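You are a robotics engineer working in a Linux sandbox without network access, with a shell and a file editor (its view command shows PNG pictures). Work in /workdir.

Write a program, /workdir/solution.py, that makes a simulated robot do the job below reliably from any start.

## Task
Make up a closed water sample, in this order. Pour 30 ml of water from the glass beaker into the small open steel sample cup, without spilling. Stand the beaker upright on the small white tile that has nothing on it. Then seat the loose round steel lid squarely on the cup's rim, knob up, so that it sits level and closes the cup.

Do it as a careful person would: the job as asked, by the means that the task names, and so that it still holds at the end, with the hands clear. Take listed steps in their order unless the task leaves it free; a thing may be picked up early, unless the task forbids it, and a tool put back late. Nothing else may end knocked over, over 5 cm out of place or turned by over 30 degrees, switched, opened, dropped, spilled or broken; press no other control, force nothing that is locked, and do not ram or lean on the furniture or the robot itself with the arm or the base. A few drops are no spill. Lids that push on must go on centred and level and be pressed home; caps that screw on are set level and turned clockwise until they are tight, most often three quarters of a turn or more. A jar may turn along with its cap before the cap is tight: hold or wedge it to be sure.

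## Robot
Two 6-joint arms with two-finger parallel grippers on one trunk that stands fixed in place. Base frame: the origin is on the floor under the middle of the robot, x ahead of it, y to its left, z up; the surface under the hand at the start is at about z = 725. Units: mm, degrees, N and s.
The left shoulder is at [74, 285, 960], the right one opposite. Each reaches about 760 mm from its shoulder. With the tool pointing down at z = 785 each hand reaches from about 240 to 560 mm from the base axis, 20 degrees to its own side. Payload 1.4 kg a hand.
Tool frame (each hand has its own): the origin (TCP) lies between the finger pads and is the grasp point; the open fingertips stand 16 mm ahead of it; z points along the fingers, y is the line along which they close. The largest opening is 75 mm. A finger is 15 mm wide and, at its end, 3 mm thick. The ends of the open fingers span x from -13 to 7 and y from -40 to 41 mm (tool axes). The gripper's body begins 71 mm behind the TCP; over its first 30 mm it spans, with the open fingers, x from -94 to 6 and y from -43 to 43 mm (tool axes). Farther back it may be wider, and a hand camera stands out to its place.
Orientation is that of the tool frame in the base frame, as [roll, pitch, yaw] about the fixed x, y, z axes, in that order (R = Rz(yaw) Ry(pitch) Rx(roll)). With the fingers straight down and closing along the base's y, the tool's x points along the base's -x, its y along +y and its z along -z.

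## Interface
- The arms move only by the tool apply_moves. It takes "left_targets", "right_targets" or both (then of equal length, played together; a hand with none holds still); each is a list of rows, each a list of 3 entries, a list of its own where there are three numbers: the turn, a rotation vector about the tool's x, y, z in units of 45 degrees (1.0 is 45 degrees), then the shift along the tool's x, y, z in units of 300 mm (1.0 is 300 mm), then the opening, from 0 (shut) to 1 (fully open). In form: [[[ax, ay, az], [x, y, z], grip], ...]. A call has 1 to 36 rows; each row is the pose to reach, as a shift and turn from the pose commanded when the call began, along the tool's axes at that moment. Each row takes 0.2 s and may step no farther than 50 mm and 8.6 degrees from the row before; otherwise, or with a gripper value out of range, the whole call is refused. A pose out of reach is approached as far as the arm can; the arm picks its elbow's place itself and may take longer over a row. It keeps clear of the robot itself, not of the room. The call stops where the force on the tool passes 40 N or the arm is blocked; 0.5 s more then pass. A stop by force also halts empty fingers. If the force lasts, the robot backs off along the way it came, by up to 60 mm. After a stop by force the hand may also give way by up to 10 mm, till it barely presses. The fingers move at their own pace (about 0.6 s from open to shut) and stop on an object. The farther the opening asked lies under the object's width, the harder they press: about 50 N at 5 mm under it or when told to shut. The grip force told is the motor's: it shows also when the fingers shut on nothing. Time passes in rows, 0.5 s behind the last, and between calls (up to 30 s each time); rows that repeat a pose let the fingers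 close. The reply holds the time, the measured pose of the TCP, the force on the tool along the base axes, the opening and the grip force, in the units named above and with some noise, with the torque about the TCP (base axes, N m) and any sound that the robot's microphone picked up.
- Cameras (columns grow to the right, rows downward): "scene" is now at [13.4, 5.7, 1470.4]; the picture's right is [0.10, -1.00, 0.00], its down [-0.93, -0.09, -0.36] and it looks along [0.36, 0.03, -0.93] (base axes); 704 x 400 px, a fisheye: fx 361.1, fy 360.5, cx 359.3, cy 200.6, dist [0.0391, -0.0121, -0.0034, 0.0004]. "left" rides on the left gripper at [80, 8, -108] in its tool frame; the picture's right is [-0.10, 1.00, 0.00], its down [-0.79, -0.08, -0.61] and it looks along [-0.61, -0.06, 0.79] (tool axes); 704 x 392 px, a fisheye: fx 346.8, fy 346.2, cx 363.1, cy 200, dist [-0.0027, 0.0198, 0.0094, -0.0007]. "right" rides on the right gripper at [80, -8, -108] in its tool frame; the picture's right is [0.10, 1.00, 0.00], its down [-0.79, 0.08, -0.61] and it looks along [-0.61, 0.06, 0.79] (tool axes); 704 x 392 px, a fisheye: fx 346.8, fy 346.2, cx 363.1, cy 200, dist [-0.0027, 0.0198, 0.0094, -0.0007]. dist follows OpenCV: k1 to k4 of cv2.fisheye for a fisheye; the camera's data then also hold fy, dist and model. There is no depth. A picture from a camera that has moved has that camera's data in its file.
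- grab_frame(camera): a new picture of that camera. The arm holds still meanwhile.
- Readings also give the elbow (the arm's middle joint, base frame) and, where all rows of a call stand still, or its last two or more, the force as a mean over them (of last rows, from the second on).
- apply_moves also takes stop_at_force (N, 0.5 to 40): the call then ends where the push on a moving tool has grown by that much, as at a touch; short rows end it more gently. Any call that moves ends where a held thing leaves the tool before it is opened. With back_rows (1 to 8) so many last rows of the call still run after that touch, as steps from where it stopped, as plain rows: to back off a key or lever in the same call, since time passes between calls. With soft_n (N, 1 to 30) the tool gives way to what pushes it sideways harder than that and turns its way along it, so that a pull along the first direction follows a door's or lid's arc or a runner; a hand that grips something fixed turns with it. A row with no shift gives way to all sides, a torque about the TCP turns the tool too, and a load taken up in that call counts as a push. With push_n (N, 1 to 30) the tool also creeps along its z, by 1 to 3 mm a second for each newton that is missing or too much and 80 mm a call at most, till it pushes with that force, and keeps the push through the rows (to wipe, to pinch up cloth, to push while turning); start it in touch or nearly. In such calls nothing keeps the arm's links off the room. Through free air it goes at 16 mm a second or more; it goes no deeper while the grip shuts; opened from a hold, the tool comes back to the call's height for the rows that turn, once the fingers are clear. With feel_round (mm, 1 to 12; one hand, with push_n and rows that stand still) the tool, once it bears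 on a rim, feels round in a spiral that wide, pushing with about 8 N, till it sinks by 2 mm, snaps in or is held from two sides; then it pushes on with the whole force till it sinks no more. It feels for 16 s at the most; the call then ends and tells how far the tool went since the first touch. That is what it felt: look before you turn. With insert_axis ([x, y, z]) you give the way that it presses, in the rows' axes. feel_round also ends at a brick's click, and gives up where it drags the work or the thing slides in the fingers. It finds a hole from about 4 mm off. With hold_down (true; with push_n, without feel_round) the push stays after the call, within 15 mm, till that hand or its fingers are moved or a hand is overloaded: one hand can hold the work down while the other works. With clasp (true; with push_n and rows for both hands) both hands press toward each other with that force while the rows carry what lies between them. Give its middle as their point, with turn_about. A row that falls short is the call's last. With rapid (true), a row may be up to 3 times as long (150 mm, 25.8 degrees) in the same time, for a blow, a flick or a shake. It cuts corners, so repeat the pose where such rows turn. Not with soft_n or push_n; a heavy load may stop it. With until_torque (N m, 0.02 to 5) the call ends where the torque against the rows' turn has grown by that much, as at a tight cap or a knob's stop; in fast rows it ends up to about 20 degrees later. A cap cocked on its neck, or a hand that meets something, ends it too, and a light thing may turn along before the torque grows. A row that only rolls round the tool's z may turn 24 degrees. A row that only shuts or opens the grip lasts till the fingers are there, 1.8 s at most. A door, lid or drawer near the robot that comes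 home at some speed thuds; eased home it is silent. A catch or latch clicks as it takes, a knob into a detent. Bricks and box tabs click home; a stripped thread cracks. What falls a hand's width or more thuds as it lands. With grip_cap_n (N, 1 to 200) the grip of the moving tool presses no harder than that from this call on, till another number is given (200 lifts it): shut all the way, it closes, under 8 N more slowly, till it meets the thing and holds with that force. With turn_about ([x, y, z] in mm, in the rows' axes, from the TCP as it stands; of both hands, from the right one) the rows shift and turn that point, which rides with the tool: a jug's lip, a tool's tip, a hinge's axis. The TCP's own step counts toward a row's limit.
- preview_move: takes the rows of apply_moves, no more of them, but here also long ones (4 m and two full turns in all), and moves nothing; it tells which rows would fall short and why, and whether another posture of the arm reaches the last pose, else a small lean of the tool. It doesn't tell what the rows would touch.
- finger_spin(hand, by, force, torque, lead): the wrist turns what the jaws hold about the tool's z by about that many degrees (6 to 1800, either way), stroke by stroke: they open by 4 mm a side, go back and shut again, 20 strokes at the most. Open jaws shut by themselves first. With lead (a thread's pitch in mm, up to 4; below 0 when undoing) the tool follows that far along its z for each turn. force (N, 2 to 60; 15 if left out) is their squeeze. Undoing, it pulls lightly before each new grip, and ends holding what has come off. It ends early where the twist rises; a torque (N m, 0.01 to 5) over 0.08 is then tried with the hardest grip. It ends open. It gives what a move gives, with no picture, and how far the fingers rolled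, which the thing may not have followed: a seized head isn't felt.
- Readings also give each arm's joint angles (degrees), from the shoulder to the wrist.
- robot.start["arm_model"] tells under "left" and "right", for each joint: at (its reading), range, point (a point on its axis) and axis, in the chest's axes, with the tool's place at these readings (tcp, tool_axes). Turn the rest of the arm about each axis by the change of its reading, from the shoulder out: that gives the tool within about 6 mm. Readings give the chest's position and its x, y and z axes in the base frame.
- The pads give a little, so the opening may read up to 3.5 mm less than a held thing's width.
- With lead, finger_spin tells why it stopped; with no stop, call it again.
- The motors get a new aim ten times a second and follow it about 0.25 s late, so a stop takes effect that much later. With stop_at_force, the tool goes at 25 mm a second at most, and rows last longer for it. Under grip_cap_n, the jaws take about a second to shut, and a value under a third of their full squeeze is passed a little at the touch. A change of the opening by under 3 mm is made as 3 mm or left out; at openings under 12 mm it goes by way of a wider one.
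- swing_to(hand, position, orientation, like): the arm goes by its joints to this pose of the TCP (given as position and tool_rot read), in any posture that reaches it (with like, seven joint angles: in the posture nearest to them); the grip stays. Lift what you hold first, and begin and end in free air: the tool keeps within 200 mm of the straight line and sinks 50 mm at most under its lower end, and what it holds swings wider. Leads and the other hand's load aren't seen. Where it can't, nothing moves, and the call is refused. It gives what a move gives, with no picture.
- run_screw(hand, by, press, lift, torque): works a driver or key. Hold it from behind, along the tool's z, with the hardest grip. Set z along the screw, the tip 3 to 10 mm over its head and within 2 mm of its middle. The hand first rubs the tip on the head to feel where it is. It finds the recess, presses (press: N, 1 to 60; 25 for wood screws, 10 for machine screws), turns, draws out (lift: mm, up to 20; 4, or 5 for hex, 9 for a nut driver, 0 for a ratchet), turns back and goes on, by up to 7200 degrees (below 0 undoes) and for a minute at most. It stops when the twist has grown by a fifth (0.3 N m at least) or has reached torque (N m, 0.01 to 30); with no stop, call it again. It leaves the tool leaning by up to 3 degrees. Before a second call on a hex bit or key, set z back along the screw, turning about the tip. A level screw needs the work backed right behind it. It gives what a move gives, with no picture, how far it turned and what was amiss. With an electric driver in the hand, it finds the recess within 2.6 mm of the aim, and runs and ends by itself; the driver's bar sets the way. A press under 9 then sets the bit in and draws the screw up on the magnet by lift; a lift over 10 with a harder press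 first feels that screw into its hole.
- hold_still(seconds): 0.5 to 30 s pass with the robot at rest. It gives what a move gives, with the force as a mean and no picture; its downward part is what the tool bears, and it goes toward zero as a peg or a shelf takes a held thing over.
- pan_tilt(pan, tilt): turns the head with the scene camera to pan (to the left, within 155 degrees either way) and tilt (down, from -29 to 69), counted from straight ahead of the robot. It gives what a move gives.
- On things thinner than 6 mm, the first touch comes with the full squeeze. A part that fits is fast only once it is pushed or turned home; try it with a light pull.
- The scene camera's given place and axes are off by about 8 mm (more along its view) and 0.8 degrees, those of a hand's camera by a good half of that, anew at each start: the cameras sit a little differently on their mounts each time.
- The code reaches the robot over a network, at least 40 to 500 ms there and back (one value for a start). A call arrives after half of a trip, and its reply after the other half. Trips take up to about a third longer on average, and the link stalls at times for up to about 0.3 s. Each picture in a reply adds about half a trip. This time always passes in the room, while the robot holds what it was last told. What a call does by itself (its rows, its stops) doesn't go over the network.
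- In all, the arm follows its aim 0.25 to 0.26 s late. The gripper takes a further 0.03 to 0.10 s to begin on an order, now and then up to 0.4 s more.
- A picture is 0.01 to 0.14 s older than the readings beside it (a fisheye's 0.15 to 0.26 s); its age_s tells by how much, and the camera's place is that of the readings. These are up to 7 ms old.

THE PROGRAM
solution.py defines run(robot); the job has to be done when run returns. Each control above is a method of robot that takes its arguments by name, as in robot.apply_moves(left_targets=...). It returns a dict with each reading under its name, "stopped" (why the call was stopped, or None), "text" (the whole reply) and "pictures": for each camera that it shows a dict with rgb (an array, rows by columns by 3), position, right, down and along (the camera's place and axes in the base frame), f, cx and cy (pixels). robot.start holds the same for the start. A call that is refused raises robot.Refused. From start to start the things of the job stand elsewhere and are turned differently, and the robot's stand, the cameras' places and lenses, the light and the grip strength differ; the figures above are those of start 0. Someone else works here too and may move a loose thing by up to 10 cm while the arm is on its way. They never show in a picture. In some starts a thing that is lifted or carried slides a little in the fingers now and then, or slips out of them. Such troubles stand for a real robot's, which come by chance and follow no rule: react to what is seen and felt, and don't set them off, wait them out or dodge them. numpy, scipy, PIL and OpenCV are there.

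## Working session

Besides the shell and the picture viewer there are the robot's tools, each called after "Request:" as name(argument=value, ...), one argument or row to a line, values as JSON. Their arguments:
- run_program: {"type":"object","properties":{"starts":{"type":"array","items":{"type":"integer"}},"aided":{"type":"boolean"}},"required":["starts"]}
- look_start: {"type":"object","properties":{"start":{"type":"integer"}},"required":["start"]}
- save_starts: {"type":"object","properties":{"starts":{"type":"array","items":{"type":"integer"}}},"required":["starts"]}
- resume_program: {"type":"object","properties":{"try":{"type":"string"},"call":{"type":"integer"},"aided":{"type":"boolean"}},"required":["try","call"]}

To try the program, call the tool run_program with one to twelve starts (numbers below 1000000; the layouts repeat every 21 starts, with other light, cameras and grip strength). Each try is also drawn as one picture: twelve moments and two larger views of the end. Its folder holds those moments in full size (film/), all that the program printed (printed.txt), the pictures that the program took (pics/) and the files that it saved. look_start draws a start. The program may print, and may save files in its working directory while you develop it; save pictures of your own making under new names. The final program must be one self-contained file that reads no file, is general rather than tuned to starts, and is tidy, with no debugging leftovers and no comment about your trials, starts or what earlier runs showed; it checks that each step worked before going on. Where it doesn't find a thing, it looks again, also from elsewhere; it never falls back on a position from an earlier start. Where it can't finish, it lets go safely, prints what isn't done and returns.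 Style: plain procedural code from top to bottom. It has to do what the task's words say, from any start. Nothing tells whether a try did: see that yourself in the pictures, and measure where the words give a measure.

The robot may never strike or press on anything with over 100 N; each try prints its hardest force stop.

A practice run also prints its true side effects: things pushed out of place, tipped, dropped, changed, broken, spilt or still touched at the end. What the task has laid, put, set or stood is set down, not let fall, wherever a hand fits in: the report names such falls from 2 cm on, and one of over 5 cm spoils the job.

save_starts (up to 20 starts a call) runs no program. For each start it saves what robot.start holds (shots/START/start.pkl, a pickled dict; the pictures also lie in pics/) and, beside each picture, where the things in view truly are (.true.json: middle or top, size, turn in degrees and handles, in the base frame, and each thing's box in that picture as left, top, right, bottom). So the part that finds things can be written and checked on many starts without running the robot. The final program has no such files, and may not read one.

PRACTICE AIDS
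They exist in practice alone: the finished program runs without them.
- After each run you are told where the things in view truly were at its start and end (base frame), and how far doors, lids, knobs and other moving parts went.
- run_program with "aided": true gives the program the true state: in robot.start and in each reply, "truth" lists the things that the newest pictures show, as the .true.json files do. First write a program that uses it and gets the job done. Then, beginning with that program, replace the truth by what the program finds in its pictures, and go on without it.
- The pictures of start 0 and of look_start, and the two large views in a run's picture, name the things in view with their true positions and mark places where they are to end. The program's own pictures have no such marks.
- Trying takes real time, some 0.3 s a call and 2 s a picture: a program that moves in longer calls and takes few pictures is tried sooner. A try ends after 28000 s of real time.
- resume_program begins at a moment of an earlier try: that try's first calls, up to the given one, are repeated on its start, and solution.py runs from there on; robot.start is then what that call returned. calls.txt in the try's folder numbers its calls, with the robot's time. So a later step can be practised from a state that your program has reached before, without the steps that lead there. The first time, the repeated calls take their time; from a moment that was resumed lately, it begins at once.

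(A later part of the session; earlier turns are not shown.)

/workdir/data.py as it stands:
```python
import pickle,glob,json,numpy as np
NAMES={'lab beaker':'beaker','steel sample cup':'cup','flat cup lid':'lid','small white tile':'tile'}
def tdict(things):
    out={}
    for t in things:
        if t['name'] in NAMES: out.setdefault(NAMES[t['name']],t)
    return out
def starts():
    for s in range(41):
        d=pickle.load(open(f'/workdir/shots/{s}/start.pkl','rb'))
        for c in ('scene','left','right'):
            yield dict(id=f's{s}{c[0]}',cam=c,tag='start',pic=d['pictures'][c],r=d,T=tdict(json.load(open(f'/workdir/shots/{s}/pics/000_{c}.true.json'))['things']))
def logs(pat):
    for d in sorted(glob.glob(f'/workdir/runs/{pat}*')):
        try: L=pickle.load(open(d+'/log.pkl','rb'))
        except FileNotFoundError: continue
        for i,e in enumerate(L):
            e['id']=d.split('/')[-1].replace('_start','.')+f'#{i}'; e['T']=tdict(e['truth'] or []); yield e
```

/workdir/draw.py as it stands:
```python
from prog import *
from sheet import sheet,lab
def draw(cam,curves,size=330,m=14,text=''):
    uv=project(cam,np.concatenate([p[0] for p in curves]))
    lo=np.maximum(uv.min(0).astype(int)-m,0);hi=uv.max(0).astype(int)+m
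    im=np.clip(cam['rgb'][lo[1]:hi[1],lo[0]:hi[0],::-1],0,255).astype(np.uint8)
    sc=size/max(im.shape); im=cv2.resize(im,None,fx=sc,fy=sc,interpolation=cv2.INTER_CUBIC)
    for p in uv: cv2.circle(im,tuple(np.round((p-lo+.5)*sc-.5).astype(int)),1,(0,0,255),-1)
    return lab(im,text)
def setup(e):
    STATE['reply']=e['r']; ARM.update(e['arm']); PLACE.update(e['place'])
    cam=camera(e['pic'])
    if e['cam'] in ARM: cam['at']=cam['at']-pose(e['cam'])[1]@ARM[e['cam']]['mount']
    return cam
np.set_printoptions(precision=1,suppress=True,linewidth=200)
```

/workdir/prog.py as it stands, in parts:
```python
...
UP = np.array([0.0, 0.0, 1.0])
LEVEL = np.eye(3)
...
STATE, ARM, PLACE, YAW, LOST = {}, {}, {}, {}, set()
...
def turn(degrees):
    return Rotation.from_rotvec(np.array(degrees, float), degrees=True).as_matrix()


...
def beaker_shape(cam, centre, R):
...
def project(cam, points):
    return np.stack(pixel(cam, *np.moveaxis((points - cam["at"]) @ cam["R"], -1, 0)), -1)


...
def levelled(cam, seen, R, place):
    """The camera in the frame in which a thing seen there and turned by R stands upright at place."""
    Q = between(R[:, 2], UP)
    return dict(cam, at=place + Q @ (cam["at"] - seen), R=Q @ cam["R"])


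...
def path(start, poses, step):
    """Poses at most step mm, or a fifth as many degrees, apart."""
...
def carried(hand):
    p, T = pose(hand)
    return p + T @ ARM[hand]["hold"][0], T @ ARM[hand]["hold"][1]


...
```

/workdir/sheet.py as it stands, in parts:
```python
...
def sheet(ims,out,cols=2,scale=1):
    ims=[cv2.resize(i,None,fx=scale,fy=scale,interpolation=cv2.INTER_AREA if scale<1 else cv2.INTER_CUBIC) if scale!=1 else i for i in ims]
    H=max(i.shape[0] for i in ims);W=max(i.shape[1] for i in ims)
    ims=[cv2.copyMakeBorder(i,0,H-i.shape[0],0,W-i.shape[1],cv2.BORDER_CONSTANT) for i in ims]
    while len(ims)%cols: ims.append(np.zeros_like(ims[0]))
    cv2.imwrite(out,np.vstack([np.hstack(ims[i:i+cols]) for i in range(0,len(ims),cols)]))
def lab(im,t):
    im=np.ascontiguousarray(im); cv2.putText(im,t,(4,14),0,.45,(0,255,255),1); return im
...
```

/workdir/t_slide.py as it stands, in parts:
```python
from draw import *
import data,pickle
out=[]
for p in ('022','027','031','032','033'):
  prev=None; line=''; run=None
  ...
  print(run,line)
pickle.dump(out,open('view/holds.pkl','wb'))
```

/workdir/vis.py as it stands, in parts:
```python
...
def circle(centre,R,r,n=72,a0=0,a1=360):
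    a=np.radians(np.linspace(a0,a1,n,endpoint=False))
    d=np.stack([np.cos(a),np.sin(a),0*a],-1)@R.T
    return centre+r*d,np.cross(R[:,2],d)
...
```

Request:
run_program(
  starts=[27,25,35,15,36,19,14,8,12,30],
  aided=true,
)

```text
start 27: the program ran to its end; ended at 246 s after 205 calls; force stops 0; side effects: none; picture: runs/034_start27/film.png
truly, at the start (base frame, mm): lab beaker middle [427.0, 213.0, 772.0], turned 130.0 degrees; steel sample cup middle [416.0, 17.0, 746.0], turned -43.0 degrees; small white tile middle [554.0, -133.0, 728.0], turned -87.0 degrees; flat cup lid middle [338.0, -290.0, 737.0], turned -159.0 degrees; sixth sample cup rim top [416.0, 17.0, 766.0], turned -158.0 degrees; watch glass middle [540.0, -310.0, 730.0], turned -90.0 degrees; test tube middle [515.0, -463.0, 804.0], turned 161.0 degrees; test tube middle [516.0, -493.0, 804.0], turned 161.0 degrees; test tube middle [550.0, -491.0, 804.0], turned 147.0 degrees; test tube middle [518.0, -523.0, 804.0], turned 161.0 degrees; top drawer middle [451.0, -375.0, 616.0], slid to 0.0 (shut 0.0, open 455.0); napkin pack middle [619.0, 373.0, 776.0], turned -81.0 degrees; lab balance tare button middle [716.0, -240.0, 786.0], slid to -0.0 (shut 0.0, open 2.0); test tube middle [556.0, -551.0, 804.0], turned 111.0 degrees; test tube rack middle [540.0, -540.0, 762.0], turned -87.0 degrees; test tube middle [525.0, -583.0, 804.0], turned 110.0 degrees
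truly, at the end (base frame, mm): lab beaker middle [559.0, -131.0, 778.0], turned 114.0 degrees; steel sample cup middle [416.0, 17.0, 746.0], turned -43.0 degrees; small white tile middle [554.0, -133.0, 728.0], turned -87.0 degrees; flat cup lid middle [415.0, 16.0, 776.0], turned -118.0 degrees; sixth sample cup rim top [416.0, 17.0, 766.0], turned -158.0 degrees; test tube middle [515.0, -463.0, 804.0], turned 161.0 degrees; test tube middle [516.0, -493.0, 804.0], turned 161.0 degrees; test tube middle [518.0, -523.0, 804.0], turned 161.0 degrees; test tube middle [550.0, -491.0, 804.0], turned 147.0 degrees; test tube middle [525.0, -583.0, 804.0], turned 110.0 degrees; test tube middle [556.0, -551.0, 804.0], turned 111.0 degrees; test tube rack middle [540.0, -540.0, 762.0], turned -87.0 degrees; test tube middle [557.0, -611.0, 804.0], turned 147.0 degrees; watch glass middle [540.0, -310.0, 730.0], turned -90.0 degrees; napkin pack middle [619.0, 373.0, 776.0], turned -81.0 degrees
truly, parts that move: top drawer slides from 0 (shut) to 455 (open) mm: 0 at the start, 0 to 0 on the way, 0 at the end; lab balance tare button slides from 0 (shut) to 2 (open) mm: -0 at the start, -0 to -0 on the way, -0 at the end; hot plate dial turns from 0 (shut) to 270 (open) degrees: 0 at the start, 0 to 0 on the way, 0 at the end; lab balance side door slides from 0 (shut) to 108 (open) mm: 0 at the start, 0 to 0 on the way, 0 at the end; centrifuge speed knob turns from 0 (shut) to 270 (open) degrees: 0 at the start, 0 to 0 on the way, 0 at the end; second drawer slides from 0 (shut) to 455 (open) mm: 0 at the start, 0 to 0 on the way, 0 at the end
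close_cup: the lid isn't where it was
Done: 29 ml in the closed cup, the beaker on the tile.
real 875 s

start 25: the program ran to its end; ended at 228 s after 185 calls; force stops 0; side effects: none; picture: runs/034_start25/film.png
truly, at the start (base frame, mm): lab beaker middle [374.0, 124.0, 772.0], turned 72.0 degrees; steel sample cup middle [327.0, -49.0, 746.0], turned -49.0 degrees; small white tile middle [540.0, -40.0, 728.0], turned 82.0 degrees; flat cup lid middle [283.0, -153.0, 737.0], turned 93.0 degrees; sixth sample cup rim top [327.0, -49.0, 766.0], turned -164.0 degrees; watch glass middle [540.0, -260.0, 730.0], turned -90.0 degrees; test tube middle [515.0, -413.0, 804.0], turned 161.0 degrees; test tube middle [516.0, -443.0, 804.0], turned 161.0 degrees; napkin pack middle [619.0, 423.0, 776.0], turned -81.0 degrees; test tube middle [550.0, -441.0, 804.0], turned 147.0 degrees; test tube middle [518.0, -473.0, 804.0], turned 161.0 degrees; top drawer middle [451.0, -325.0, 616.0], slid to 0.0 (shut 0.0, open 455.0)
truly, at the end (base frame, mm): lab beaker middle [544.0, -38.0, 778.0], turned 94.0 degrees; steel sample cup middle [327.0, -49.0, 746.0], turned -49.0 degrees; small white tile middle [540.0, -40.0, 728.0], turned 82.0 degrees; flat cup lid middle [327.0, -49.0, 776.0], turned 72.0 degrees; sixth sample cup rim top [327.0, -49.0, 766.0], turned -164.0 degrees; test tube middle [515.0, -413.0, 804.0], turned 161.0 degrees; test tube middle [516.0, -443.0, 804.0], turned 161.0 degrees; test tube middle [518.0, -473.0, 804.0], turned 161.0 degrees; test tube middle [525.0, -533.0, 804.0], turned 110.0 degrees; test tube middle [550.0, -441.0, 804.0], turned 147.0 degrees; test tube middle [556.0, -501.0, 804.0],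 turned 111.0 degrees; test tube rack middle [540.0, -490.0, 762.0], turned -87.0 degrees; test tube middle [557.0, -561.0, 804.0], turned 147.0 degrees; watch glass middle [540.0, -260.0, 730.0], turned -90.0 degrees; top drawer middle [451.0, -325.0, 616.0], slid to 0.0 (shut 0.0, open 455.0)
truly, parts that move: top drawer slides from 0 (shut) to 455 (open) mm: 0 at the start, 0 to 0 on the way, 0 at the end; second drawer slides from 0 (shut) to 455 (open) mm: 0 at the start, 0 to 0 on the way, 0 at the end; lab balance tare button slides from 0 (shut) to 2 (open) mm: -0 at the start, -0 to -0 on the way, -0 at the end; hot plate dial turns from 0 (shut) to 270 (open) degrees: 0 at the start, 0 to 0 on the way, 0 at the end
Done: 31 ml in the closed cup, the beaker on the tile.
real 824 s

start 35: the program ran to its end; ended at 336 s after 239 calls; force stops 0; side effects: none; picture: runs/034_start35/film.png
truly, at the start (base frame, mm): lab beaker middle [433.0, 158.0, 772.0], turned -111.0 degrees; steel sample cup middle [298.0, -60.0, 746.0], turned 144.0 degrees; small white tile middle [596.0, -53.0, 728.0], turned 101.0 degrees; flat cup lid middle [421.0, -241.0, 737.0], turned 143.0 degrees; sixth sample cup rim top [298.0, -60.0, 766.0], turned 29.0 degrees; watch glass middle [590.0, -260.0, 730.0], turned -90.0 degrees; test tube middle [565.0, -413.0, 804.0], turned 161.0 degrees; test tube middle [566.0, -443.0, 804.0], turned 161.0 degrees
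truly, at the end (base frame, mm): lab beaker middle [598.0, -52.0, 778.0], turned 95.0 degrees; steel sample cup middle [298.0, -60.0, 746.0], turned 144.0 degrees; small white tile middle [596.0, -53.0, 728.0], turned 101.0 degrees; flat cup lid middle [298.0, -60.0, 776.0], turned -176.0 degrees; sixth sample cup rim top [298.0, -60.0, 766.0], turned 29.0 degrees; test tube middle [565.0, -413.0, 804.0], turned 161.0 degrees; test tube middle [566.0, -443.0, 804.0], turned 161.0 degrees; test tube middle [568.0, -473.0, 804.0], turned 161.0 degrees; test tube middle [575.0, -533.0, 804.0], turned 110.0 degrees; test tube middle [600.0, -441.0, 804.0], turned 147.0 degrees; test tube middle [606.0, -501.0, 804.0], turned 111.0 degrees; test tube rack middle [590.0, -490.0, 762.0], turned -87.0 degrees; test tube middle [607.0, -561.0, 804.0], turned 147.0 degrees
truly, parts that move: top drawer slides from 0 (shut) to 455 (open) mm: 0 at the start, 0 to 0 on the way, 0 at the end; second drawer slides from 0 (shut) to 455 (open) mm: 0 at the start, 0 to 0 on the way, 0 at the end; lab balance tare button slides from 0 (shut) to 2 (open) mm: -0 at the start, -0 to -0 on the way, -0 at the end
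close_cup: the lid isn't where it was
Done: 32 ml in the closed cup, the beaker on the tile.
real 1137 s

start 15: the program ran to its end; ended at 411 s after 397 calls; force stops 0; side effects: none; picture: runs/034_start15/film.png
truly, at the start (base frame, mm): lab beaker middle [343.0, 171.0, 772.0], turned 158.0 degrees; steel sample cup middle [241.0, -90.0, 746.0], turned 66.0 degrees; small white tile middle [463.0, -61.0, 728.0], turned -90.0 degrees; flat cup lid middle [206.0, -237.0, 737.0], turned 76.0 degrees; sixth sample cup rim top [241.0, -90.0, 766.0], turned -49.0 degrees; watch glass middle [490.0, -310.0, 730.0], turned -90.0 degrees; test tube middle [465.0, -462.0, 804.0], turned 161.0 degrees; test tube middle [466.0, -493.0, 804.0], turned 161.0 degrees; test tube middle [500.0, -491.0, 804.0], turned 147.0 degrees; test tube middle [468.0, -523.0, 804.0], turned 161.0 degrees
truly, at the end (base frame, mm): lab beaker middle [465.0, -61.0, 778.0], turned 93.0 degrees; steel sample cup middle [241.0, -90.0, 746.0], turned 65.0 degrees; small white tile middle [463.0, -61.0, 728.0], turned -90.0 degrees; flat cup lid middle [242.0, -91.0, 776.0], turned 98.0 degrees; sixth sample cup rim top [241.0, -90.0, 766.0], turned -50.0 degrees; test tube middle [465.0, -462.0, 804.0], turned 161.0 degrees; test tube middle [466.0, -493.0, 804.0], turned 161.0 degrees; test tube middle [468.0, -523.0, 804.0], turned 161.0 degrees; test tube middle [500.0, -491.0, 804.0], turned 147.0 degrees; test tube middle [475.0, -583.0, 804.0], turned 110.0 degrees; test tube middle [506.0, -551.0, 804.0], turned 111.0 degrees; test tube rack middle [490.0, -540.0, 762.0], turned -87.0 degrees; test tube middle [507.0, -611.0, 804.0], turned 147.0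 degrees; watch glass middle [490.0, -310.0, 730.0], turned -90.0 degrees; napkin pack middle [569.0, 373.0, 776.0], turned -81.0 degrees
truly, parts that move: hot plate dial turns from 0 (shut) to 270 (open) degrees: 0 at the start, 0 to 0 on the way, 0 at the end; lab balance tare button slides from 0 (shut) to 2 (open) mm: -0 at the start, -0 to -0 on the way, -0 at the end; lab balance side door slides from 0 (shut) to 108 (open) mm: 0 at the start, 0 to 0 on the way, 0 at the end
Done: 29 ml in the closed cup, the beaker on the tile.
real 1522 s

start 36: the program ran to its end; ended at 469 s after 300 calls; force stops 0; side effects: none; picture: runs/034_start36/film.png
truly, at the start (base frame, mm): lab beaker middle [343.0, 171.0, 772.0], turned 158.0 degrees; steel sample cup middle [241.0, -90.0, 746.0], turned 66.0 degrees; small white tile middle [463.0, -61.0, 728.0], turned -90.0 degrees; flat cup lid middle [206.0, -237.0, 737.0], turned 76.0 degrees; sixth sample cup rim top [241.0, -90.0, 766.0], turned -49.0 degrees; watch glass middle [490.0, -310.0, 730.0], turned -90.0 degrees; test tube middle [465.0, -462.0, 804.0], turned 161.0 degrees; test tube middle [466.0, -493.0, 804.0], turned 161.0 degrees; test tube middle [500.0, -491.0, 804.0], turned 147.0 degrees; lab balance tare button middle [666.0, -240.0, 786.0], slid to -0.0 (shut 0.0, open 2.0); test tube middle [468.0, -523.0, 804.0], turned 161.0 degrees; test tube middle [506.0, -551.0, 804.0], turned 111.0 degrees; test tube rack middle [490.0, -540.0, 762.0], turned -87.0 degrees; test tube middle [475.0, -583.0, 804.0], turned 110.0 degrees
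truly, at the end (base frame, mm): lab beaker middle [469.0, -62.0, 778.0], turned 95.0 degrees; steel sample cup middle [241.0, -90.0, 746.0], turned 66.0 degrees; small white tile middle [463.0, -61.0, 728.0], turned -90.0 degrees; flat cup lid middle [242.0, -90.0, 776.0], turned 98.0 degrees; sixth sample cup rim top [241.0, -90.0, 766.0], turned -49.0 degrees; test tube middle [465.0, -462.0, 804.0], turned 161.0 degrees; test tube middle [466.0, -493.0, 804.0], turned 161.0 degrees; test tube middle [468.0, -523.0, 804.0], turned 161.0 degrees; test tube middle [500.0, -491.0, 804.0], turned 147.0 degrees; test tube middle [475.0, -583.0, 804.0], turned 110.0 degrees; test tube middle [506.0, -551.0, 804.0], turned 111.0 degrees; test tube rack middle [490.0, -540.0, 762.0], turned -87.0 degrees; test tube middle [507.0, -611.0, 804.0], turned 147.0 degrees; watch glass middle [490.0, -310.0, 730.0], turned -90.0 degrees; napkin pack middle [569.0, 373.0, 776.0], turned -81.0 degrees
truly, parts that move: lab balance tare button slides from 0 (shut) to 2 (open) mm: -0 at the start, -0 to -0 on the way, -0 at the end; hot plate dial turns from 0 (shut) to 270 (open) degrees: 0 at the start, 0 to 0 on the way, 0 at the end; lab balance side door slides from 0 (shut) to 108 (open) mm: 0 at the start, 0 to 0 on the way, 0 at the end
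Done: 30 ml in the closed cup, the beaker on the tile.
real 1421 s

start 19: the program ran to its end; ended at 418 s after 701 calls; force stops 0; side effects: none; picture: runs/034_start19/film.png
truly, at the start (base frame, mm): lab beaker middle [382.0, 118.0, 772.0], turned 123.0 degrees; steel sample cup middle [330.0, -94.0, 746.0], turned -76.0 degrees; small white tile middle [583.0, -133.0, 728.0], turned -80.0 degrees; flat cup lid middle [487.0, -313.0, 737.0], turned 144.0 degrees; sixth sample cup rim top [330.0, -94.0, 766.0], turned 169.0 degrees; watch glass middle [590.0, -360.0, 730.0], turned -90.0 degrees; test tube middle [565.0, -513.0, 804.0], turned 161.0 degrees; test tube middle [566.0, -543.0, 804.0], turned 161.0 degrees; napkin pack middle [669.0, 323.0, 776.0], turned -81.0 degrees; top drawer middle [501.0, -425.0, 616.0], slid to 0.0 (shut 0.0, open 455.0)
truly, at the end (base frame, mm): lab beaker middle [585.0, -132.0, 778.0], turned 106.0 degrees; steel sample cup middle [330.0, -94.0, 746.0], turned -75.0 degrees; small white tile middle [583.0, -133.0, 728.0], turned -80.0 degrees; flat cup lid middle [329.0, -94.0, 776.0], turned -180.0 degrees; sixth sample cup rim top [330.0, -94.0, 766.0], turned 170.0 degrees; test tube middle [565.0, -513.0, 804.0], turned 161.0 degrees; test tube middle [566.0, -543.0, 804.0], turned 161.0 degrees; test tube middle [568.0, -573.0, 804.0], turned 161.0 degrees; test tube middle [600.0, -541.0, 804.0], turned 147.0 degrees; test tube middle [575.0, -633.0, 804.0], turned 110.0 degrees; watch glass middle [590.0, -360.0, 730.0], turned -90.0 degrees; test tube middle [606.0, -601.0, 804.0], turned 111.0 degrees; test tube rack middle [590.0, -590.0, 762.0], turned -87.0 degrees
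truly, parts that move: top drawer slides from 0 (shut) to 455 (open) mm: 0 at the start, 0 to 0 on the way, 0 at the end; lab balance tare button slides from 0 (shut) to 2 (open) mm: -0 at the start, -0 to -0 on the way, -0 at the end; second drawer slides from 0 (shut) to 455 (open) mm: 0 at the start, 0 to 0 on the way, 0 at the end; hot plate dial turns from 0 (shut) to 270 (open) degrees: 0 at the start, 0 to 0 on the way, 0 at the end; lab balance side door slides from 0 (shut) to 108 (open) mm: 0 at the start, 0 to 0 on the way, 0 at the end; third drawer slides from 0 (shut) to 455 (open) mm: 0 at the start, 0 to 0 on the way, 0 at the end
stand_beaker: the beaker stands over the tile's edge
close_cup: the lid isn't where it was
Done: 32 ml in the closed cup, the beaker on the tile.
real 1407 s

start 14: the program ran to its end; ended at 383 s after 273 calls; force stops 0; side effects: none; picture: runs/034_start14/film.png
truly, at the start (base frame, mm): lab beaker middle [433.0, 158.0, 772.0], turned -111.0 degrees; steel sample cup middle [298.0, -60.0, 746.0], turned 144.0 degrees; small white tile middle [596.0, -53.0, 728.0], turned 101.0 degrees; flat cup lid middle [421.0, -241.0, 737.0], turned 143.0 degrees; sixth sample cup rim top [298.0, -60.0, 766.0], turned 29.0 degrees; test tube middle [565.0, -413.0, 804.0], turned 161.0 degrees; watch glass middle [590.0, -260.0, 730.0], turned -90.0 degrees; test tube middle [566.0, -443.0, 804.0], turned 161.0 degrees; test tube middle [568.0, -473.0, 804.0], turned 161.0 degrees; test tube middle [600.0, -441.0, 804.0], turned 147.0 degrees; top drawer middle [501.0, -325.0, 616.0], slid to 0.0 (shut 0.0, open 455.0); test tube middle [606.0, -501.0, 804.0], turned 111.0 degrees; test tube rack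 middle [590.0, -490.0, 762.0], turned -87.0 degrees; test tube middle [575.0, -533.0, 804.0], turned 110.0 degrees
truly, at the end (base frame, mm): lab beaker middle [600.0, -52.0, 778.0], turned 96.0 degrees; steel sample cup middle [298.0, -60.0, 746.0], turned 144.0 degrees; small white tile middle [596.0, -53.0, 728.0], turned 101.0 degrees; flat cup lid middle [298.0, -60.0, 776.0], turned 178.0 degrees; sixth sample cup rim top [298.0, -60.0, 766.0], turned 29.0 degrees; test tube middle [565.0, -413.0, 804.0], turned 161.0 degrees; test tube middle [566.0, -443.0, 804.0], turned 161.0 degrees; test tube middle [568.0, -473.0, 804.0], turned 161.0 degrees; test tube middle [575.0, -533.0, 804.0], turned 110.0 degrees; test tube middle [600.0, -441.0, 804.0], turned 147.0 degrees; test tube middle [606.0, -501.0, 804.0], turned 111.0 degrees; test tube rack middle [590.0, -490.0, 762.0], turned -87.0 degrees
truly, parts that move: top drawer slides from 0 (shut) to 455 (open) mm: 0 at the start, 0 to 0 on the way, 0 at the end; second drawer slides from 0 (shut) to 455 (open) mm: 0 at the start, 0 to 0 on the way, 0 at the end; lab balance tare button slides from 0 (shut) to 2 (open) mm: -0 at the start, -0 to -0 on the way, -0 at the end; hot plate dial turns from 0 (shut) to 270 (open) degrees: 0 at the start, 0 to 0 on the way, 0 at the end
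pour: the left arm was stopped: stopped in row 3 (left hand): the held thing left the tool; the commanded pose is now the measured one
Done: 30 ml in the closed cup, the beaker on the tile.
real 1226 s

start 8: the program ran to its end; ended at 261 s after 237 calls; force stops 0; side effects: none; picture: runs/034_start8/film.png
truly, at the start (base frame, mm): lab beaker middle [518.0, 42.0, 772.0], turned 95.0 degrees; steel sample cup middle [398.0, -140.0, 746.0], turned -47.0 degrees; small white tile middle [592.0, -178.0, 728.0], turned -78.0 degrees; flat cup lid middle [450.0, -380.0, 737.0], turned 47.0 degrees; sixth sample cup rim top [398.0, -140.0, 766.0], turned -162.0 degrees; test tube middle [565.0, -512.0, 804.0], turned 161.0 degrees; watch glass middle [590.0, -360.0, 730.0], turned -90.0 degrees; napkin pack middle [669.0, 323.0, 776.0], turned -80.0 degrees; test tube middle [566.0, -543.0, 804.0], turned 161.0 degrees
truly, at the end (base frame, mm): lab beaker middle [567.0, -146.0, 778.0], turned 92.0 degrees; steel sample cup middle [398.0, -140.0, 746.0], turned -47.0 degrees; small white tile middle [592.0, -178.0, 728.0], turned -78.0 degrees; flat cup lid middle [398.0, -141.0, 776.0], turned 89.0 degrees; sixth sample cup rim top [398.0, -140.0, 766.0], turned -162.0 degrees; test tube middle [565.0, -512.0, 804.0], turned 161.0 degrees; test tube middle [566.0, -543.0, 804.0], turned 161.0 degrees; test tube middle [568.0, -573.0, 804.0], turned 161.0 degrees; test tube middle [600.0, -541.0, 804.0], turned 147.0 degrees; test tube middle [575.0, -633.0, 804.0], turned 110.0 degrees; watch glass middle [590.0, -360.0, 730.0], turned -90.0 degrees; test tube middle [606.0, -601.0, 804.0], turned 111.0 degrees; test tube rack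 middle [590.0, -590.0, 762.0], turned -87.0 degrees
truly, parts that move: hot plate dial turns from 0 (shut) to 270 (open) degrees: 0 at the start, 0 to 0 on the way, 0 at the end; top drawer slides from 0 (shut) to 455 (open) mm: 0 at the start, 0 to 0 on the way, 0 at the end; lab balance side door slides from 0 (shut) to 108 (open) mm: 0 at the start, 0 to 0 on the way, 0 at the end; lab balance tare button slides from 0 (shut) to 2 (open) mm: -0 at the start, -0 to -0 on the way, -0 at the end; second drawer slides from 0 (shut) to 455 (open) mm: 0 at the start, 0 to 0 on the way, 0 at the end; centrifuge speed knob turns from 0 (shut) to 270 (open) degrees: 0 at the start, 0 to 0 on the way, 0 at the end
Done: 29 ml in the closed cup, the beaker on the tile.
real 942 s

start 12: the program ran to its end; ended at 541 s after 463 calls; force stops 0; side effects: none; picture: runs/034_start12/film.png
truly, at the start (base frame, mm): lab beaker middle [650.0, 163.0, 772.0], turned 151.0 degrees; steel sample cup middle [387.0, 9.0, 746.0], turned 91.0 degrees; small white tile middle [672.0, -80.0, 728.0], turned -103.0 degrees; flat cup lid middle [420.0, -239.0, 737.0], turned -17.0 degrees; sixth sample cup rim top [387.0, 9.0, 766.0], turned -24.0 degrees; test tube middle [665.0, -413.0, 804.0], turned 161.0 degrees; watch glass middle [690.0, -260.0, 730.0], turned -90.0 degrees; test tube middle [666.0, -443.0, 804.0], turned 161.0 degrees
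truly, at the end (base frame, mm): lab beaker middle [665.0, -24.0, 778.0], turned 108.0 degrees; steel sample cup middle [387.0, 9.0, 746.0], turned 91.0 degrees; small white tile middle [672.0, -80.0, 728.0], turned -103.0 degrees; flat cup lid middle [386.0, 9.0, 776.0], turned 24.0 degrees; sixth sample cup rim top [387.0, 9.0, 766.0], turned -24.0 degrees
truly, parts that move: hot plate dial turns from 0 (shut) to 270 (open) degrees: 0 at the start, 0 to 0 on the way, 0 at the end; lab balance tare button slides from 0 (shut) to 2 (open) mm: -0 at the start, -0 to -0 on the way, -0 at the end; top drawer slides from 0 (shut) to 455 (open) mm: 0 at the start, 0 to 0 on the way, 0 at the end; second drawer slides from 0 (shut) to 455 (open) mm: 0 at the start, 0 to 0 on the way, 0 at the end
stand_beaker: the tile is out of reach
close_cup: the lid isn't where it was
Done: 33 ml in the closed cup, the beaker on the tile.
real 1615 s

start 30: the program ran to its end; ended at 335 s after 237 calls; force stops 0; side effects: none; picture: runs/034_start30/film.png
truly, at the start (base frame, mm): lab beaker middle [369.0, 9.0, 772.0], turned -116.0 degrees; steel sample cup middle [484.0, -182.0, 746.0], turned 123.0 degrees; small white tile middle [613.0, -140.0, 728.0], turned -90.0 degrees; flat cup lid middle [470.0, -282.0, 737.0], turned 0.0 degrees; sixth sample cup rim top [484.0, -182.0, 766.0], turned 8.0 degrees; watch glass middle [590.0, -360.0, 730.0], turned -90.0 degrees; test tube middle [565.0, -513.0, 804.0], turned 161.0 degrees; test tube middle [566.0, -543.0, 804.0], turned 161.0 degrees; top drawer middle [501.0, -425.0, 616.0], slid to 0.0 (shut 0.0, open 455.0); test tube middle [600.0, -541.0, 804.0], turned 147.0 degrees; test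 tube middle [568.0, -573.0, 804.0], turned 161.0 degrees
truly, at the end (base frame, mm): lab beaker middle [610.0, -126.0, 778.0], turned 88.0 degrees; steel sample cup middle [484.0, -182.0, 746.0], turned 123.0 degrees; small white tile middle [613.0, -140.0, 728.0], turned -90.0 degrees; flat cup lid middle [483.0, -183.0, 776.0], turned 12.0 degrees; sixth sample cup rim top [484.0, -182.0, 766.0], turned 8.0 degrees; test tube middle [565.0, -513.0, 804.0], turned 161.0 degrees; test tube middle [566.0, -543.0, 804.0], turned 161.0 degrees; test tube middle [568.0, -573.0, 804.0], turned 161.0 degrees; test tube middle [600.0, -541.0, 804.0], turned 147.0 degrees; test tube middle [575.0, -633.0, 804.0], turned 110.0 degrees; watch glass middle [590.0, -360.0, 730.0], turned -90.0 degrees; test tube middle [606.0, -601.0, 804.0], turned 111.0 degrees; test tube rack middle [590.0, -590.0, 762.0], turned -87.0 degrees
truly, parts that move: top drawer slides from 0 (shut) to 455 (open) mm: 0 at the start, 0 to 0 on the way, 0 at the end; lab balance tare button slides from 0 (shut) to 2 (open) mm: -0 at the start, -0 to -0 on the way, -0 at the end; lab balance side door slides from 0 (shut) to 108 (open) mm: 0 at the start, 0 to 0 on the way, 0 at the end; second drawer slides from 0 (shut) to 455 (open) mm: 0 at the start, 0 to 0 on the way, 0 at the end
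Done: 29 ml in the closed cup, the beaker on the tile.
real 1092 s
```

```bash
cd /workdir && sed -i "s/for p in ('022','027','031','032','033')/for p in sys.argv[1:]/; s/^import data,pickle/import data,pickle,sys/; s#view/holds.pkl#view/holds2.pkl#" t_slide.py && python3 t_slide.py 034; grep -A46 'RESULT' runs/034_start19/notes.txt | cut -c1-200; grep -E 'TILT|RESULT' runs/034_start12/notes.txt | tail -9 | cut -c1-120
```

```text
034.12  | *#13 p-86 -50/-3 | #14 p-86 -51/-1 | *#25 p-84 -48/-3 | #27 p-84 -45/-3 | #55 p-84 -49/-3 | *#70 p-82 -54/-3 | #71 p-82 -53/-4
034.14  | *#13 p-89 -67/-0 | #14 p-89 -68/-1 | *#34 p-85 -49/-1 | #36 p-85 -47/-3 | #62 p-85 -49/-0
034.15  | *#15 p-87 -68/-0 | #16 p-87 -70/0 | *#25 p-87 -48/-1 | #27 p-87 -43/-2 | #84 p-87 -51/0
034.19  | *#11 p-87 -68/1 | #12 p-87 -67/1 | *#20 p-88 -48/-1 | #22 p-88 -48/1 | #50 p-88 -45/0 | *#70 p-86 -58/-1 | #71 p-86 -63/2
034.25  | *#10 p-87 -50/-1 | #12 p-87 -49/-2 | #41 p-87 -51/0
034.27  | *#12 p-82 -47/2 | #14 p-82 -50/2 | #43 p-82 -47/1
034.30  | *#13 p-86 -68/-1 | #14 p-86 -71/1 | *#22 p-86 -49/-1 | #24 p-86 -51/-1 | #53 p-86 -48/-0
034.35  | *#10 p-88 -70/-1 | #11 p-88 -70/-1 | *#20 p-84 -48/-0 | #22 p-84 -46/-1 | #51 p-84 -48/1
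034.36  | *#14 p-87 -69/-1 | #15 p-87 -70/-0 | *#24 p-87 -47/-1 | #26 p-87 -47/-2 | #53 p-87 -51/-2
034.8  | *#12 p-87 -50/-2 | #14 p-87 -51/-2 | #43 p-87 -51/-0
RESULT 32.1
   move left [371.7 -61.4 863.6] err [-0.4 -2.5 -9.7] [ 0.3  0.7 -0.9] F [-1.8, 0.0, 0.4] w 67.9
#49 call 147 t=165.2 right sight | beaker=[374,-50,863]/1/50
  follow cup [331.2 -89.3 766.5] [ 1.1 -0.   0. ] 0.87
  sight [377.  -36.1 908.1] tilt 4.8 error [ -4.5 -22.6   8.4] [ 3.8  0.5 -0.1] 0.47
   water 31.9 ml score 0.70
   move left [435.1 221.1 875.4] err [ 2.6  4.4 15.4] [ 1.  -2.1  1.1] F [2.8, -0.6, -1.9] w 67.1
#50 call 149 t=171.0 left check_hold | beaker=[428,219,849]/4/114
  follow beaker [425.7 216.5 904.5] [ 2.2 -1.4  0. ] 0.48
hold [-30.4   0.1 -33.1] [ 4.6  0.3 -8. ] [ 3.7 -1.5  0.1] 67.1 True
   move right [ 473.8 -322.3  913.9] err [ 0.5 -2.9  0.2] [-0.3  0.4 -1. ] F [-5.2, 1.4, -1.2] w 0.0
#51 call 154 t=178.2 right watch | 
find tile [ 585.  -134.8  733.9] [ 0.4 -0.5  0. ] 0.99
stand 0.5 [ 562.5 -102.8  731. ] side 0 clear 69.6
   move left [ 562.2 -126.   854.6] err [-0.2 -0.1 -1.6] [-0.4  0.1  0.2] F [5.5, -4.9, 0.2] w 67.1
#52 call 169 t=186.1 right sight | beaker=[564,-114,842]/8/91
  follow tile [ 585.5 -134.8  733.5] [ 0.4 -0.5  0. ] 0.80
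  sight [592.7 -88.6 860.7] tilt 2.8 error [-34.7 -37.   40.2] [ 4.3 -2.4 -0.2] 0.48
   spot off [ 30.3  14.2 -30.3]
stand 0.5 [ 562.5 -102.8  731. ] side 0 clear 69.6
   move left [ 534.3 -140.   849.7] err [-0.5 -1.4  0.8] [ 0.  -0.  -0.1] F [-1.9, 2.3, -3.4] w 67.1
#53 call 175 t=190.0 right sight | beaker=[535,-128,833]/8/92
  follow tile [ 585.6 -134.6  733.2] [ 0.4 -0.5  0. ] 0.73
  sight [ 552.1 -106.9  854.1] tilt 3.7 error [-23.9 -31.4  39.3] [2.3 0.7 0.1] 0.34
   spot off [-10.3  -4.1   0.1]
stand 0.5 [ 562.5 -102.8  731. ] side 0 clear 69.6
   move left [ 542.7 -136.   829.6] err [-0.1  0.   0.4] [-0.1 -0.3 -0. ] F [-9.8, 8.0, -1.5] w 67.1
#54 call 182 t=193.6 right sight | beaker=[543,-126,815]/6/92
  follow tile [ 585.7 -134.6  733.3] [ 0.4 -0.5  0. ] 0.77
  sight [ 555.1 -109.8  841.1] tilt 2.6 error [-16.2 -24.5  32.9] [0.5 2.8 0.1] 0.34
   spot off [-7.4 -7.   6.1]
press [  1.6  -1.2 -32.1] [3.0, -3.8, 0.2] None ["left joints allow a turn about the tool's z of: [120.0, -110.0]"]
#55 call 184 t=196.8 right sight | beaker=[544,-127,783]/6/92
  follow tile [ 585.6 -134.7  733.3] [ 0.4 -0.5  0. ] 0.77
  sight [ 552.1 -114.3  811. ] tilt 2.5 error [-11.6 -21.2  30.9] [0.5 2.7 0.1] 0.24
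  sight [ 540.5 -121.8  818. ] tilt 8.9 error [ -0.  -13.6  23.9] [-2.8  8.2  0.4] 0.28
   move left [ 250.  430. 1000.] err [ 3.6  3.4 -0.9] [ 0.9  1.2 -0.4] F [-4.5, -3.8, -3.5] w 75.1
#56 call 189 t=208.5 right stand_beaker | beaker=[538,-118,778]/0/104
  follow tile [ 585.7 -134.5  733.3] [ 0.4 -0.5  0. ] 0.83
  follow beaker [ 544.4 -111.   818.2] [-1.3  1.   0. ] 0.47
TROUBLE the beaker stands over the tile's edge
   move right [ 250. -430. 1000.] err [-2.4 -1.1  2.4] [-0.1 -0.2  0.4] F [3.0, -0.6, 1.0] w 74.9
#57 call 193 t=214.1 right calibrate | 
mount right [0.4 0.3 0.2] 0.78
   move left [ 250.  430. 1000.] err [ 0.5 -0.4 -0.2] [ 0.1 -0.2 -0. ] F [-3.1, -2.2, -3.3] w 75.1
#58 call 195 t=215.2 left calibrate | 
mount left [ 0.  -0.1 -0.1] 0.73
TILT 65.0 poured 15.3 lip off [ 0.9 -0.3 -0. ] [-0.2  0.4  0.5]
TILT 65.6 poured 19.5 lip off [ 0.  -1.7  0.7] [ 0.2 -0.4  0.2]
TILT 65.6 poured 24.2 lip off [-0.  -1.8 -0. ] [ 0.1 -0.3  0.1]
TILT 65.6 poured 25.6 lip off [-0.1 -1.8 -0.2] [ 0.2 -0.3  0.2]
TILT 65.7 poured 27.1 lip off [-0.1 -1.7 -0.1] [ 0.3 -0.3  0.2]
TILT 65.7 poured 27.9 lip off [-0.1 -1.7 -0. ] [ 0.2 -0.3  0.1]
TILT 65.8 poured 28.2 lip off [-0.8 -1.1 -0.9] [ 0.4 -0.2  0.2]
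TILT 65.9 poured 30.8 lip off [-0.9 -0.8 -0.9] [ 0.1 -0.2  0.1]
RESULT 32.9
```

```bash
cd /workdir && cat > t_st.py <<'E'
from draw import *
import data,sys
ims=[]
for e in data.logs(sys.argv[1]):
    i=int(e['id'].split('#')[1])
    if e['tag']=='sight' and e['view'].get('kind')=='tile' and len(ims)<4:
        cam=setup(e); v=e['view']
        f=[n for n in e['notes'] if n[0]=='  follow'][0]; s=[n for n in e['notes'] if n[0]=='  sight'][-1]
        cam=levelled(cam,f[2],v['R'],PLACE['tile'])
        im=np.ascontiguousarray(e['pic']['rgb'][:,:,::-1])
        read,turned=carried('left'); R=turn(s[5]).T@turned
        im=cv2.resize(im,None,fx=2,fy=2,interpolation=cv2.INTER_CUBIC)
        for col,(c,RR) in (((0,0,255),(s[1],R)),((0,255,0),(np.array(e['T']['beaker']['centre'])+47.5*UP+PLACE['tile']-np.array(e['T']['tile']['centre'])-3*UP,LEVEL))):
          for cv in beaker_shape(cam,c,RR):
            for q in project(cam,cv[0])[::2]: cv2.circle(im,tuple(np.round(q*2+.5).astype(int)),1,col,-1)
        u=project(cam,s[1]-45*UP).astype(int)*2
        ims.append(lab(im[max(u[1]-260,0):u[1]+260,max(u[0]-220,0):u[0]+220],e['id']))
sheet(ims,'view/s.png',4)
E
python3 t_st.py 034_start19; python3 - <<'E'
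import sys; sys.path.insert(0,'/workdir')
import data,numpy as np
np.set_printoptions(precision=0,suppress=True,linewidth=200)
run=None;line=''
for p in ('031','032','033','034'):
  for e in data.logs(p):
    if e['tag']=='sight' and e['view'].get('kind')=='tile' and 'beaker' in e['T'] and 'tile' in e['T']:
        r=e['id'].split('#')[0]
        if r!=run: print(run,line); run=r; line=''
        s=[n for n in e['notes'] if n[0]=='  sight'][-1]
        d=s[1]-e['place']['tile']-(np.array(e['T']['beaker']['centre'])+44.5*np.array([0,0,1])-e['T']['tile']['centre'])
        line+=f" | {d} {s[6]} t{e['T']['beaker']['tilt']}"+(f" E{s[4]}" if not line else '')
print(run,line)
E
```

```text
None 
031.0  | [-3. -3. -1.] 0.51 t4 E[-28.  -5.  20.] | [ 4.  5. -4.] 0.41 t4 | [-2.  0. -1.] 0.39 t1 | [-3.  1.  0.] 0.43 t2
031.10  | [-1. -0. -1.] 0.54 t3 E[11. -8. -1.] | [-7. -4.  3.] 0.44 t1 | [-2.  2.  3.] 0.44 t4 | [-4.  4.  2.] 0.46 t4
031.13  | [-3. -5.  0.] 0.52 t8 E[ 10.   7. -12.] | [ 1.  2. -1.] 0.50 t1 | [-1.  2.  1.] 0.43 t0 | [-2.  3.  0.] 0.46 t2
031.18  | [-8. -1.  0.] 0.47 t6 E[ 8. -3. 18.] | [-1. -2. -3.] 0.47 t2 | [-3.  0.  1.] 0.47 t4 | [-2.  2. -4.] 0.44 t5
031.19  | [-3. -4. -1.] 0.52 t6 E[-6. -5. 12.] | [ 0.  3. -2.] 0.53 t3 | [ 3.  4. -6.] 0.47 t2 | [ 4.  6. -6.] 0.46 t2
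031.36  | [-6. -2.  0.] 0.47 t3 E[-16.  -1.  -8.] | [-0.  3. -0.] 0.35 t1 | [0. 3. 2.] 0.37 t2 | [-1.  4.  1.] 0.37 t1
031.4  | [ 2.  3. -3.] 0.49 t2 E[-6. -7.  3.] | [-3.  1.  1.] 0.47 t2 | [-1.  0. -3.] 0.48 t1 | [-2.  1. -4.] 0.45 t2
031.6  | [-7.  0.  1.] 0.50 t3 E[-17.   1.  18.] | [ 0.  3. -2.] 0.51 t1 | [-3.  1.  1.] 0.51 t0 | [-3.  2.  0.] 0.54 t2
031.7  | [ 6. -3. -4.] 0.44 t3 E[-5.  9. 12.] | [ 9.  3. -4.] 0.49 t3 | [ 9.  5. -5.] 0.46 t2 | [ 8.  6. -6.] 0.44 t3
032.23  | [-2.  0.  3.] 0.56 t2 E[-21.  -3.  14.] | [ 3.  4. -1.] 0.53 t1 | [ 2.  4. -2.] 0.50 t1 | [ 1.  5. -4.] 0.44 t4
032.24  | [-1.  1. -0.] 0.52 t1 E[ 5.  6. -6.] | [ 2.  4. -2.] 0.43 t1 | [-0.  3. -2.] 0.45 t1 | [-3.  3.  1.] 0.48 t2
032.26  | [-1.  3. -2.] 0.50 t1 E[-12. -18.  10.] | [-2.  1. -1.] 0.47 t0 | [-2. -1. -2.] 0.44 t1 | [-3. -0. -1.] 0.43 t2
032.27  | [-2.  3. -2.] 0.37 t2 E[-22.  -1.  20.] | [-1.  1. -2.] 0.37 t2 | [-6. -5.  3.] 0.36 t2 | [-6. -5.  3.] 0.35 t2
032.29  | [-4. -1.  0.] 0.51 t4 E[ 0. -1.  9.] | [ 2.  3. -2.] 0.45 t2 | [ 6.  4. -4.] 0.45 t0 | [ 5.  6. -5.] 0.47 t1
032.30  | [-9. -4.  4.] 0.68 t2 E[ -4. -11.  15.] | [ 4.  3. -0.] 0.59 t4 | [-2.  3. -1.] 0.50 t1 | [-3.  3. -1.] 0.44 t3
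032.32  | [-6. -1.  1.] 0.58 t3 E[16. -5. -3.] | [ 0.  3. -1.] 0.45 t3 | [-3. -0.  1.] 0.45 t2 | [-4.  1.  1.] 0.46 t2
032.36  | [-6. -1.  1.] 0.43 t3 E[-11.  -4. -10.] | [ 4.  6. -3.] 0.40 t1 | [-0.  2. -2.] 0.43 t2 | [-2.  2. -2.] 0.41 t2
032.37  | [ 3.  8. -4.] 0.53 t3 E[-9. -8. 17.] | [-4. -1. -0.] 0.54 t2 | [-2.  1. -1.] 0.49 t1 | [-3.  2. -0.] 0.45 t2
032.38  | [-2.  1.  1.] 0.57 t2 E[-12.  -6.   6.] | [ 1.  3. -1.] 0.46 t2 | [-3. -0.  1.] 0.48 t1 | [-4.  1. -0.] 0.52 t2
033.25  | [ -5. -10.   1.] 0.43 t7 E[-2.  7. 21.] | [-1.  1.  0.] 0.51 t4 | [-1.  2. -0.] 0.50 t2 | [-1.  2. -1.] 0.50 t2
033.27  | [-10.  -4.   4.] 0.38 t2 E[-16.   9.  14.] | [ 1.  3. -2.] 0.40 t4 | [-2.  1. -2.] 0.40 t2 | [-1.  1. -4.] 0.36 t2
033.28  | [10.  0. -9.] 0.65 t3 E[-0.  7. 15.] | [ 16.   8. -10.] 0.65 t4 | [13.  5. -8.] 0.68 t3 | [10.  6. -9.] 0.64 t4
033.31  | [-4.  3. -1.] 0.49 t3 E[ 7. -9. -0.] | [-1. -0.  1.] 0.40 t1 | [ 1.  3. -1.] 0.47 t3 | [ 6.  6. -6.] 0.49 t3
033.33  | [ 10.  15. -14.] 0.46 t3 E[ 29. -10.  -7.] | [-3.  1. -0.] 0.72 t6 | [-5.  2. -4.] 0.74 t2 | [ 0.  3. -4.] 0.65 t1 | [-1.  4. -3.] 0.54 t1
033.34  | [-2. -2. -2.] 0.66 t5 E[11.  8. -5.] | [ 3.  5. -4.] 0.81 t2 | [ 2.  4. -4.] 0.78 t1 | [ 1.  4. -3.] 0.74 t1
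033.35  | [-3. -3.  0.] 0.52 t5 E[ 9.  1. -4.] | [-1.  2. -1.] 0.51 t1 | [ 3.  3. -4.] 0.45 t1 | [-2.  2.  0.] 0.50 t1
033.39  | [-7. -2.  2.] 0.57 t1 E[13.  1. 14.] | [ 5.  5. -3.] 0.56 t5 | [ 7.  5. -7.] 0.55 t1 | [ 5.  7. -7.] 0.54 t2
034.12  | [-5. -3.  0.] 0.65 t1 E[ 43.   8. -23.] | [-6. -2.  1.] 0.66 t2 | [ 0.  5. -4.] 0.63 t4 | [ 3.  5. -4.] 0.51 t1 | [ 1.  5. -4.] 0.48 t1
034.14  | [-2. -2.  2.] 0.53 t2 E[11.  2. -6.] | [-1.  2. -0.] 0.52 t1 | [-1.  2.  0.] 0.48 t0 | [-3.  3.  0.] 0.48 t2
034.15  | [-5. -7.  0.] 0.44 t5 E[-15.   5. -10.] | [ 6.  3. -3.] 0.44 t8 | [ 1.  3. -2.] 0.44 t3 | [-0.  4. -3.] 0.43 t4
034.19  | [ 27.  27. -29.] 0.48 t8 E[-35. -37.  40.] | [ 15.  23. -26.] 0.34 t8 | [ 10.  18. -21.] 0.34 t6 | [ -6.   7. -13.] 0.28 t6 | [ 1. -3.  1.] 0.51 t9 | [ 4.  3. -2.] 0.53 t4 | [ 0.  3. -2.] 0.50 t0 | [ 1.  4. -5.] 0.49 t2
034.25  | [-7. -4.  1.] 0.40 t1 E[ 0.  6. -1.] | [ 3.  4. -3.] 0.41 t7 | [ 2.  5. -3.] 0.43 t4 | [ 1.  6. -4.] 0.45 t4
034.27  | [-9. -5.  3.] 0.37 t2 E[-18.   6.  16.] | [ 0.  3. -2.] 0.38 t3 | [ 2.  4. -3.] 0.39 t1 | [ 3.  7. -6.] 0.36 t2
034.30  | [-5. -2.  1.] 0.59 t3 E[ -8. -13.  17.] | [ 1.  3. -1.] 0.56 t2 | [-0.  3. -1.] 0.50 t1 | [-1.  4. -1.] 0.47 t2
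034.35  | [-5. -1.  1.] 0.51 t2 E[ 9.  3. -5.] | [-0.  2. -0.] 0.53 t1 | [ 0.  2. -1.] 0.48 t1 | [-2.  3.  1.] 0.50 t2
034.36  | [-2. -3.  0.] 0.45 t2 E[-17.  -1.  -8.] | [ 3.  6. -1.] 0.38 t2 | [-0.  1. -1.] 0.43 t3 | [-2.  2. -2.] 0.42 t3
034.8  | [ 0. -1.  3.] 0.66 t3 E[-5.  2.  6.] | [ 3.  3. -3.] 0.48 t3 | [ 3.  3. -5.] 0.47 t1 | [-1.  3. -2.] 0.44 t3
```

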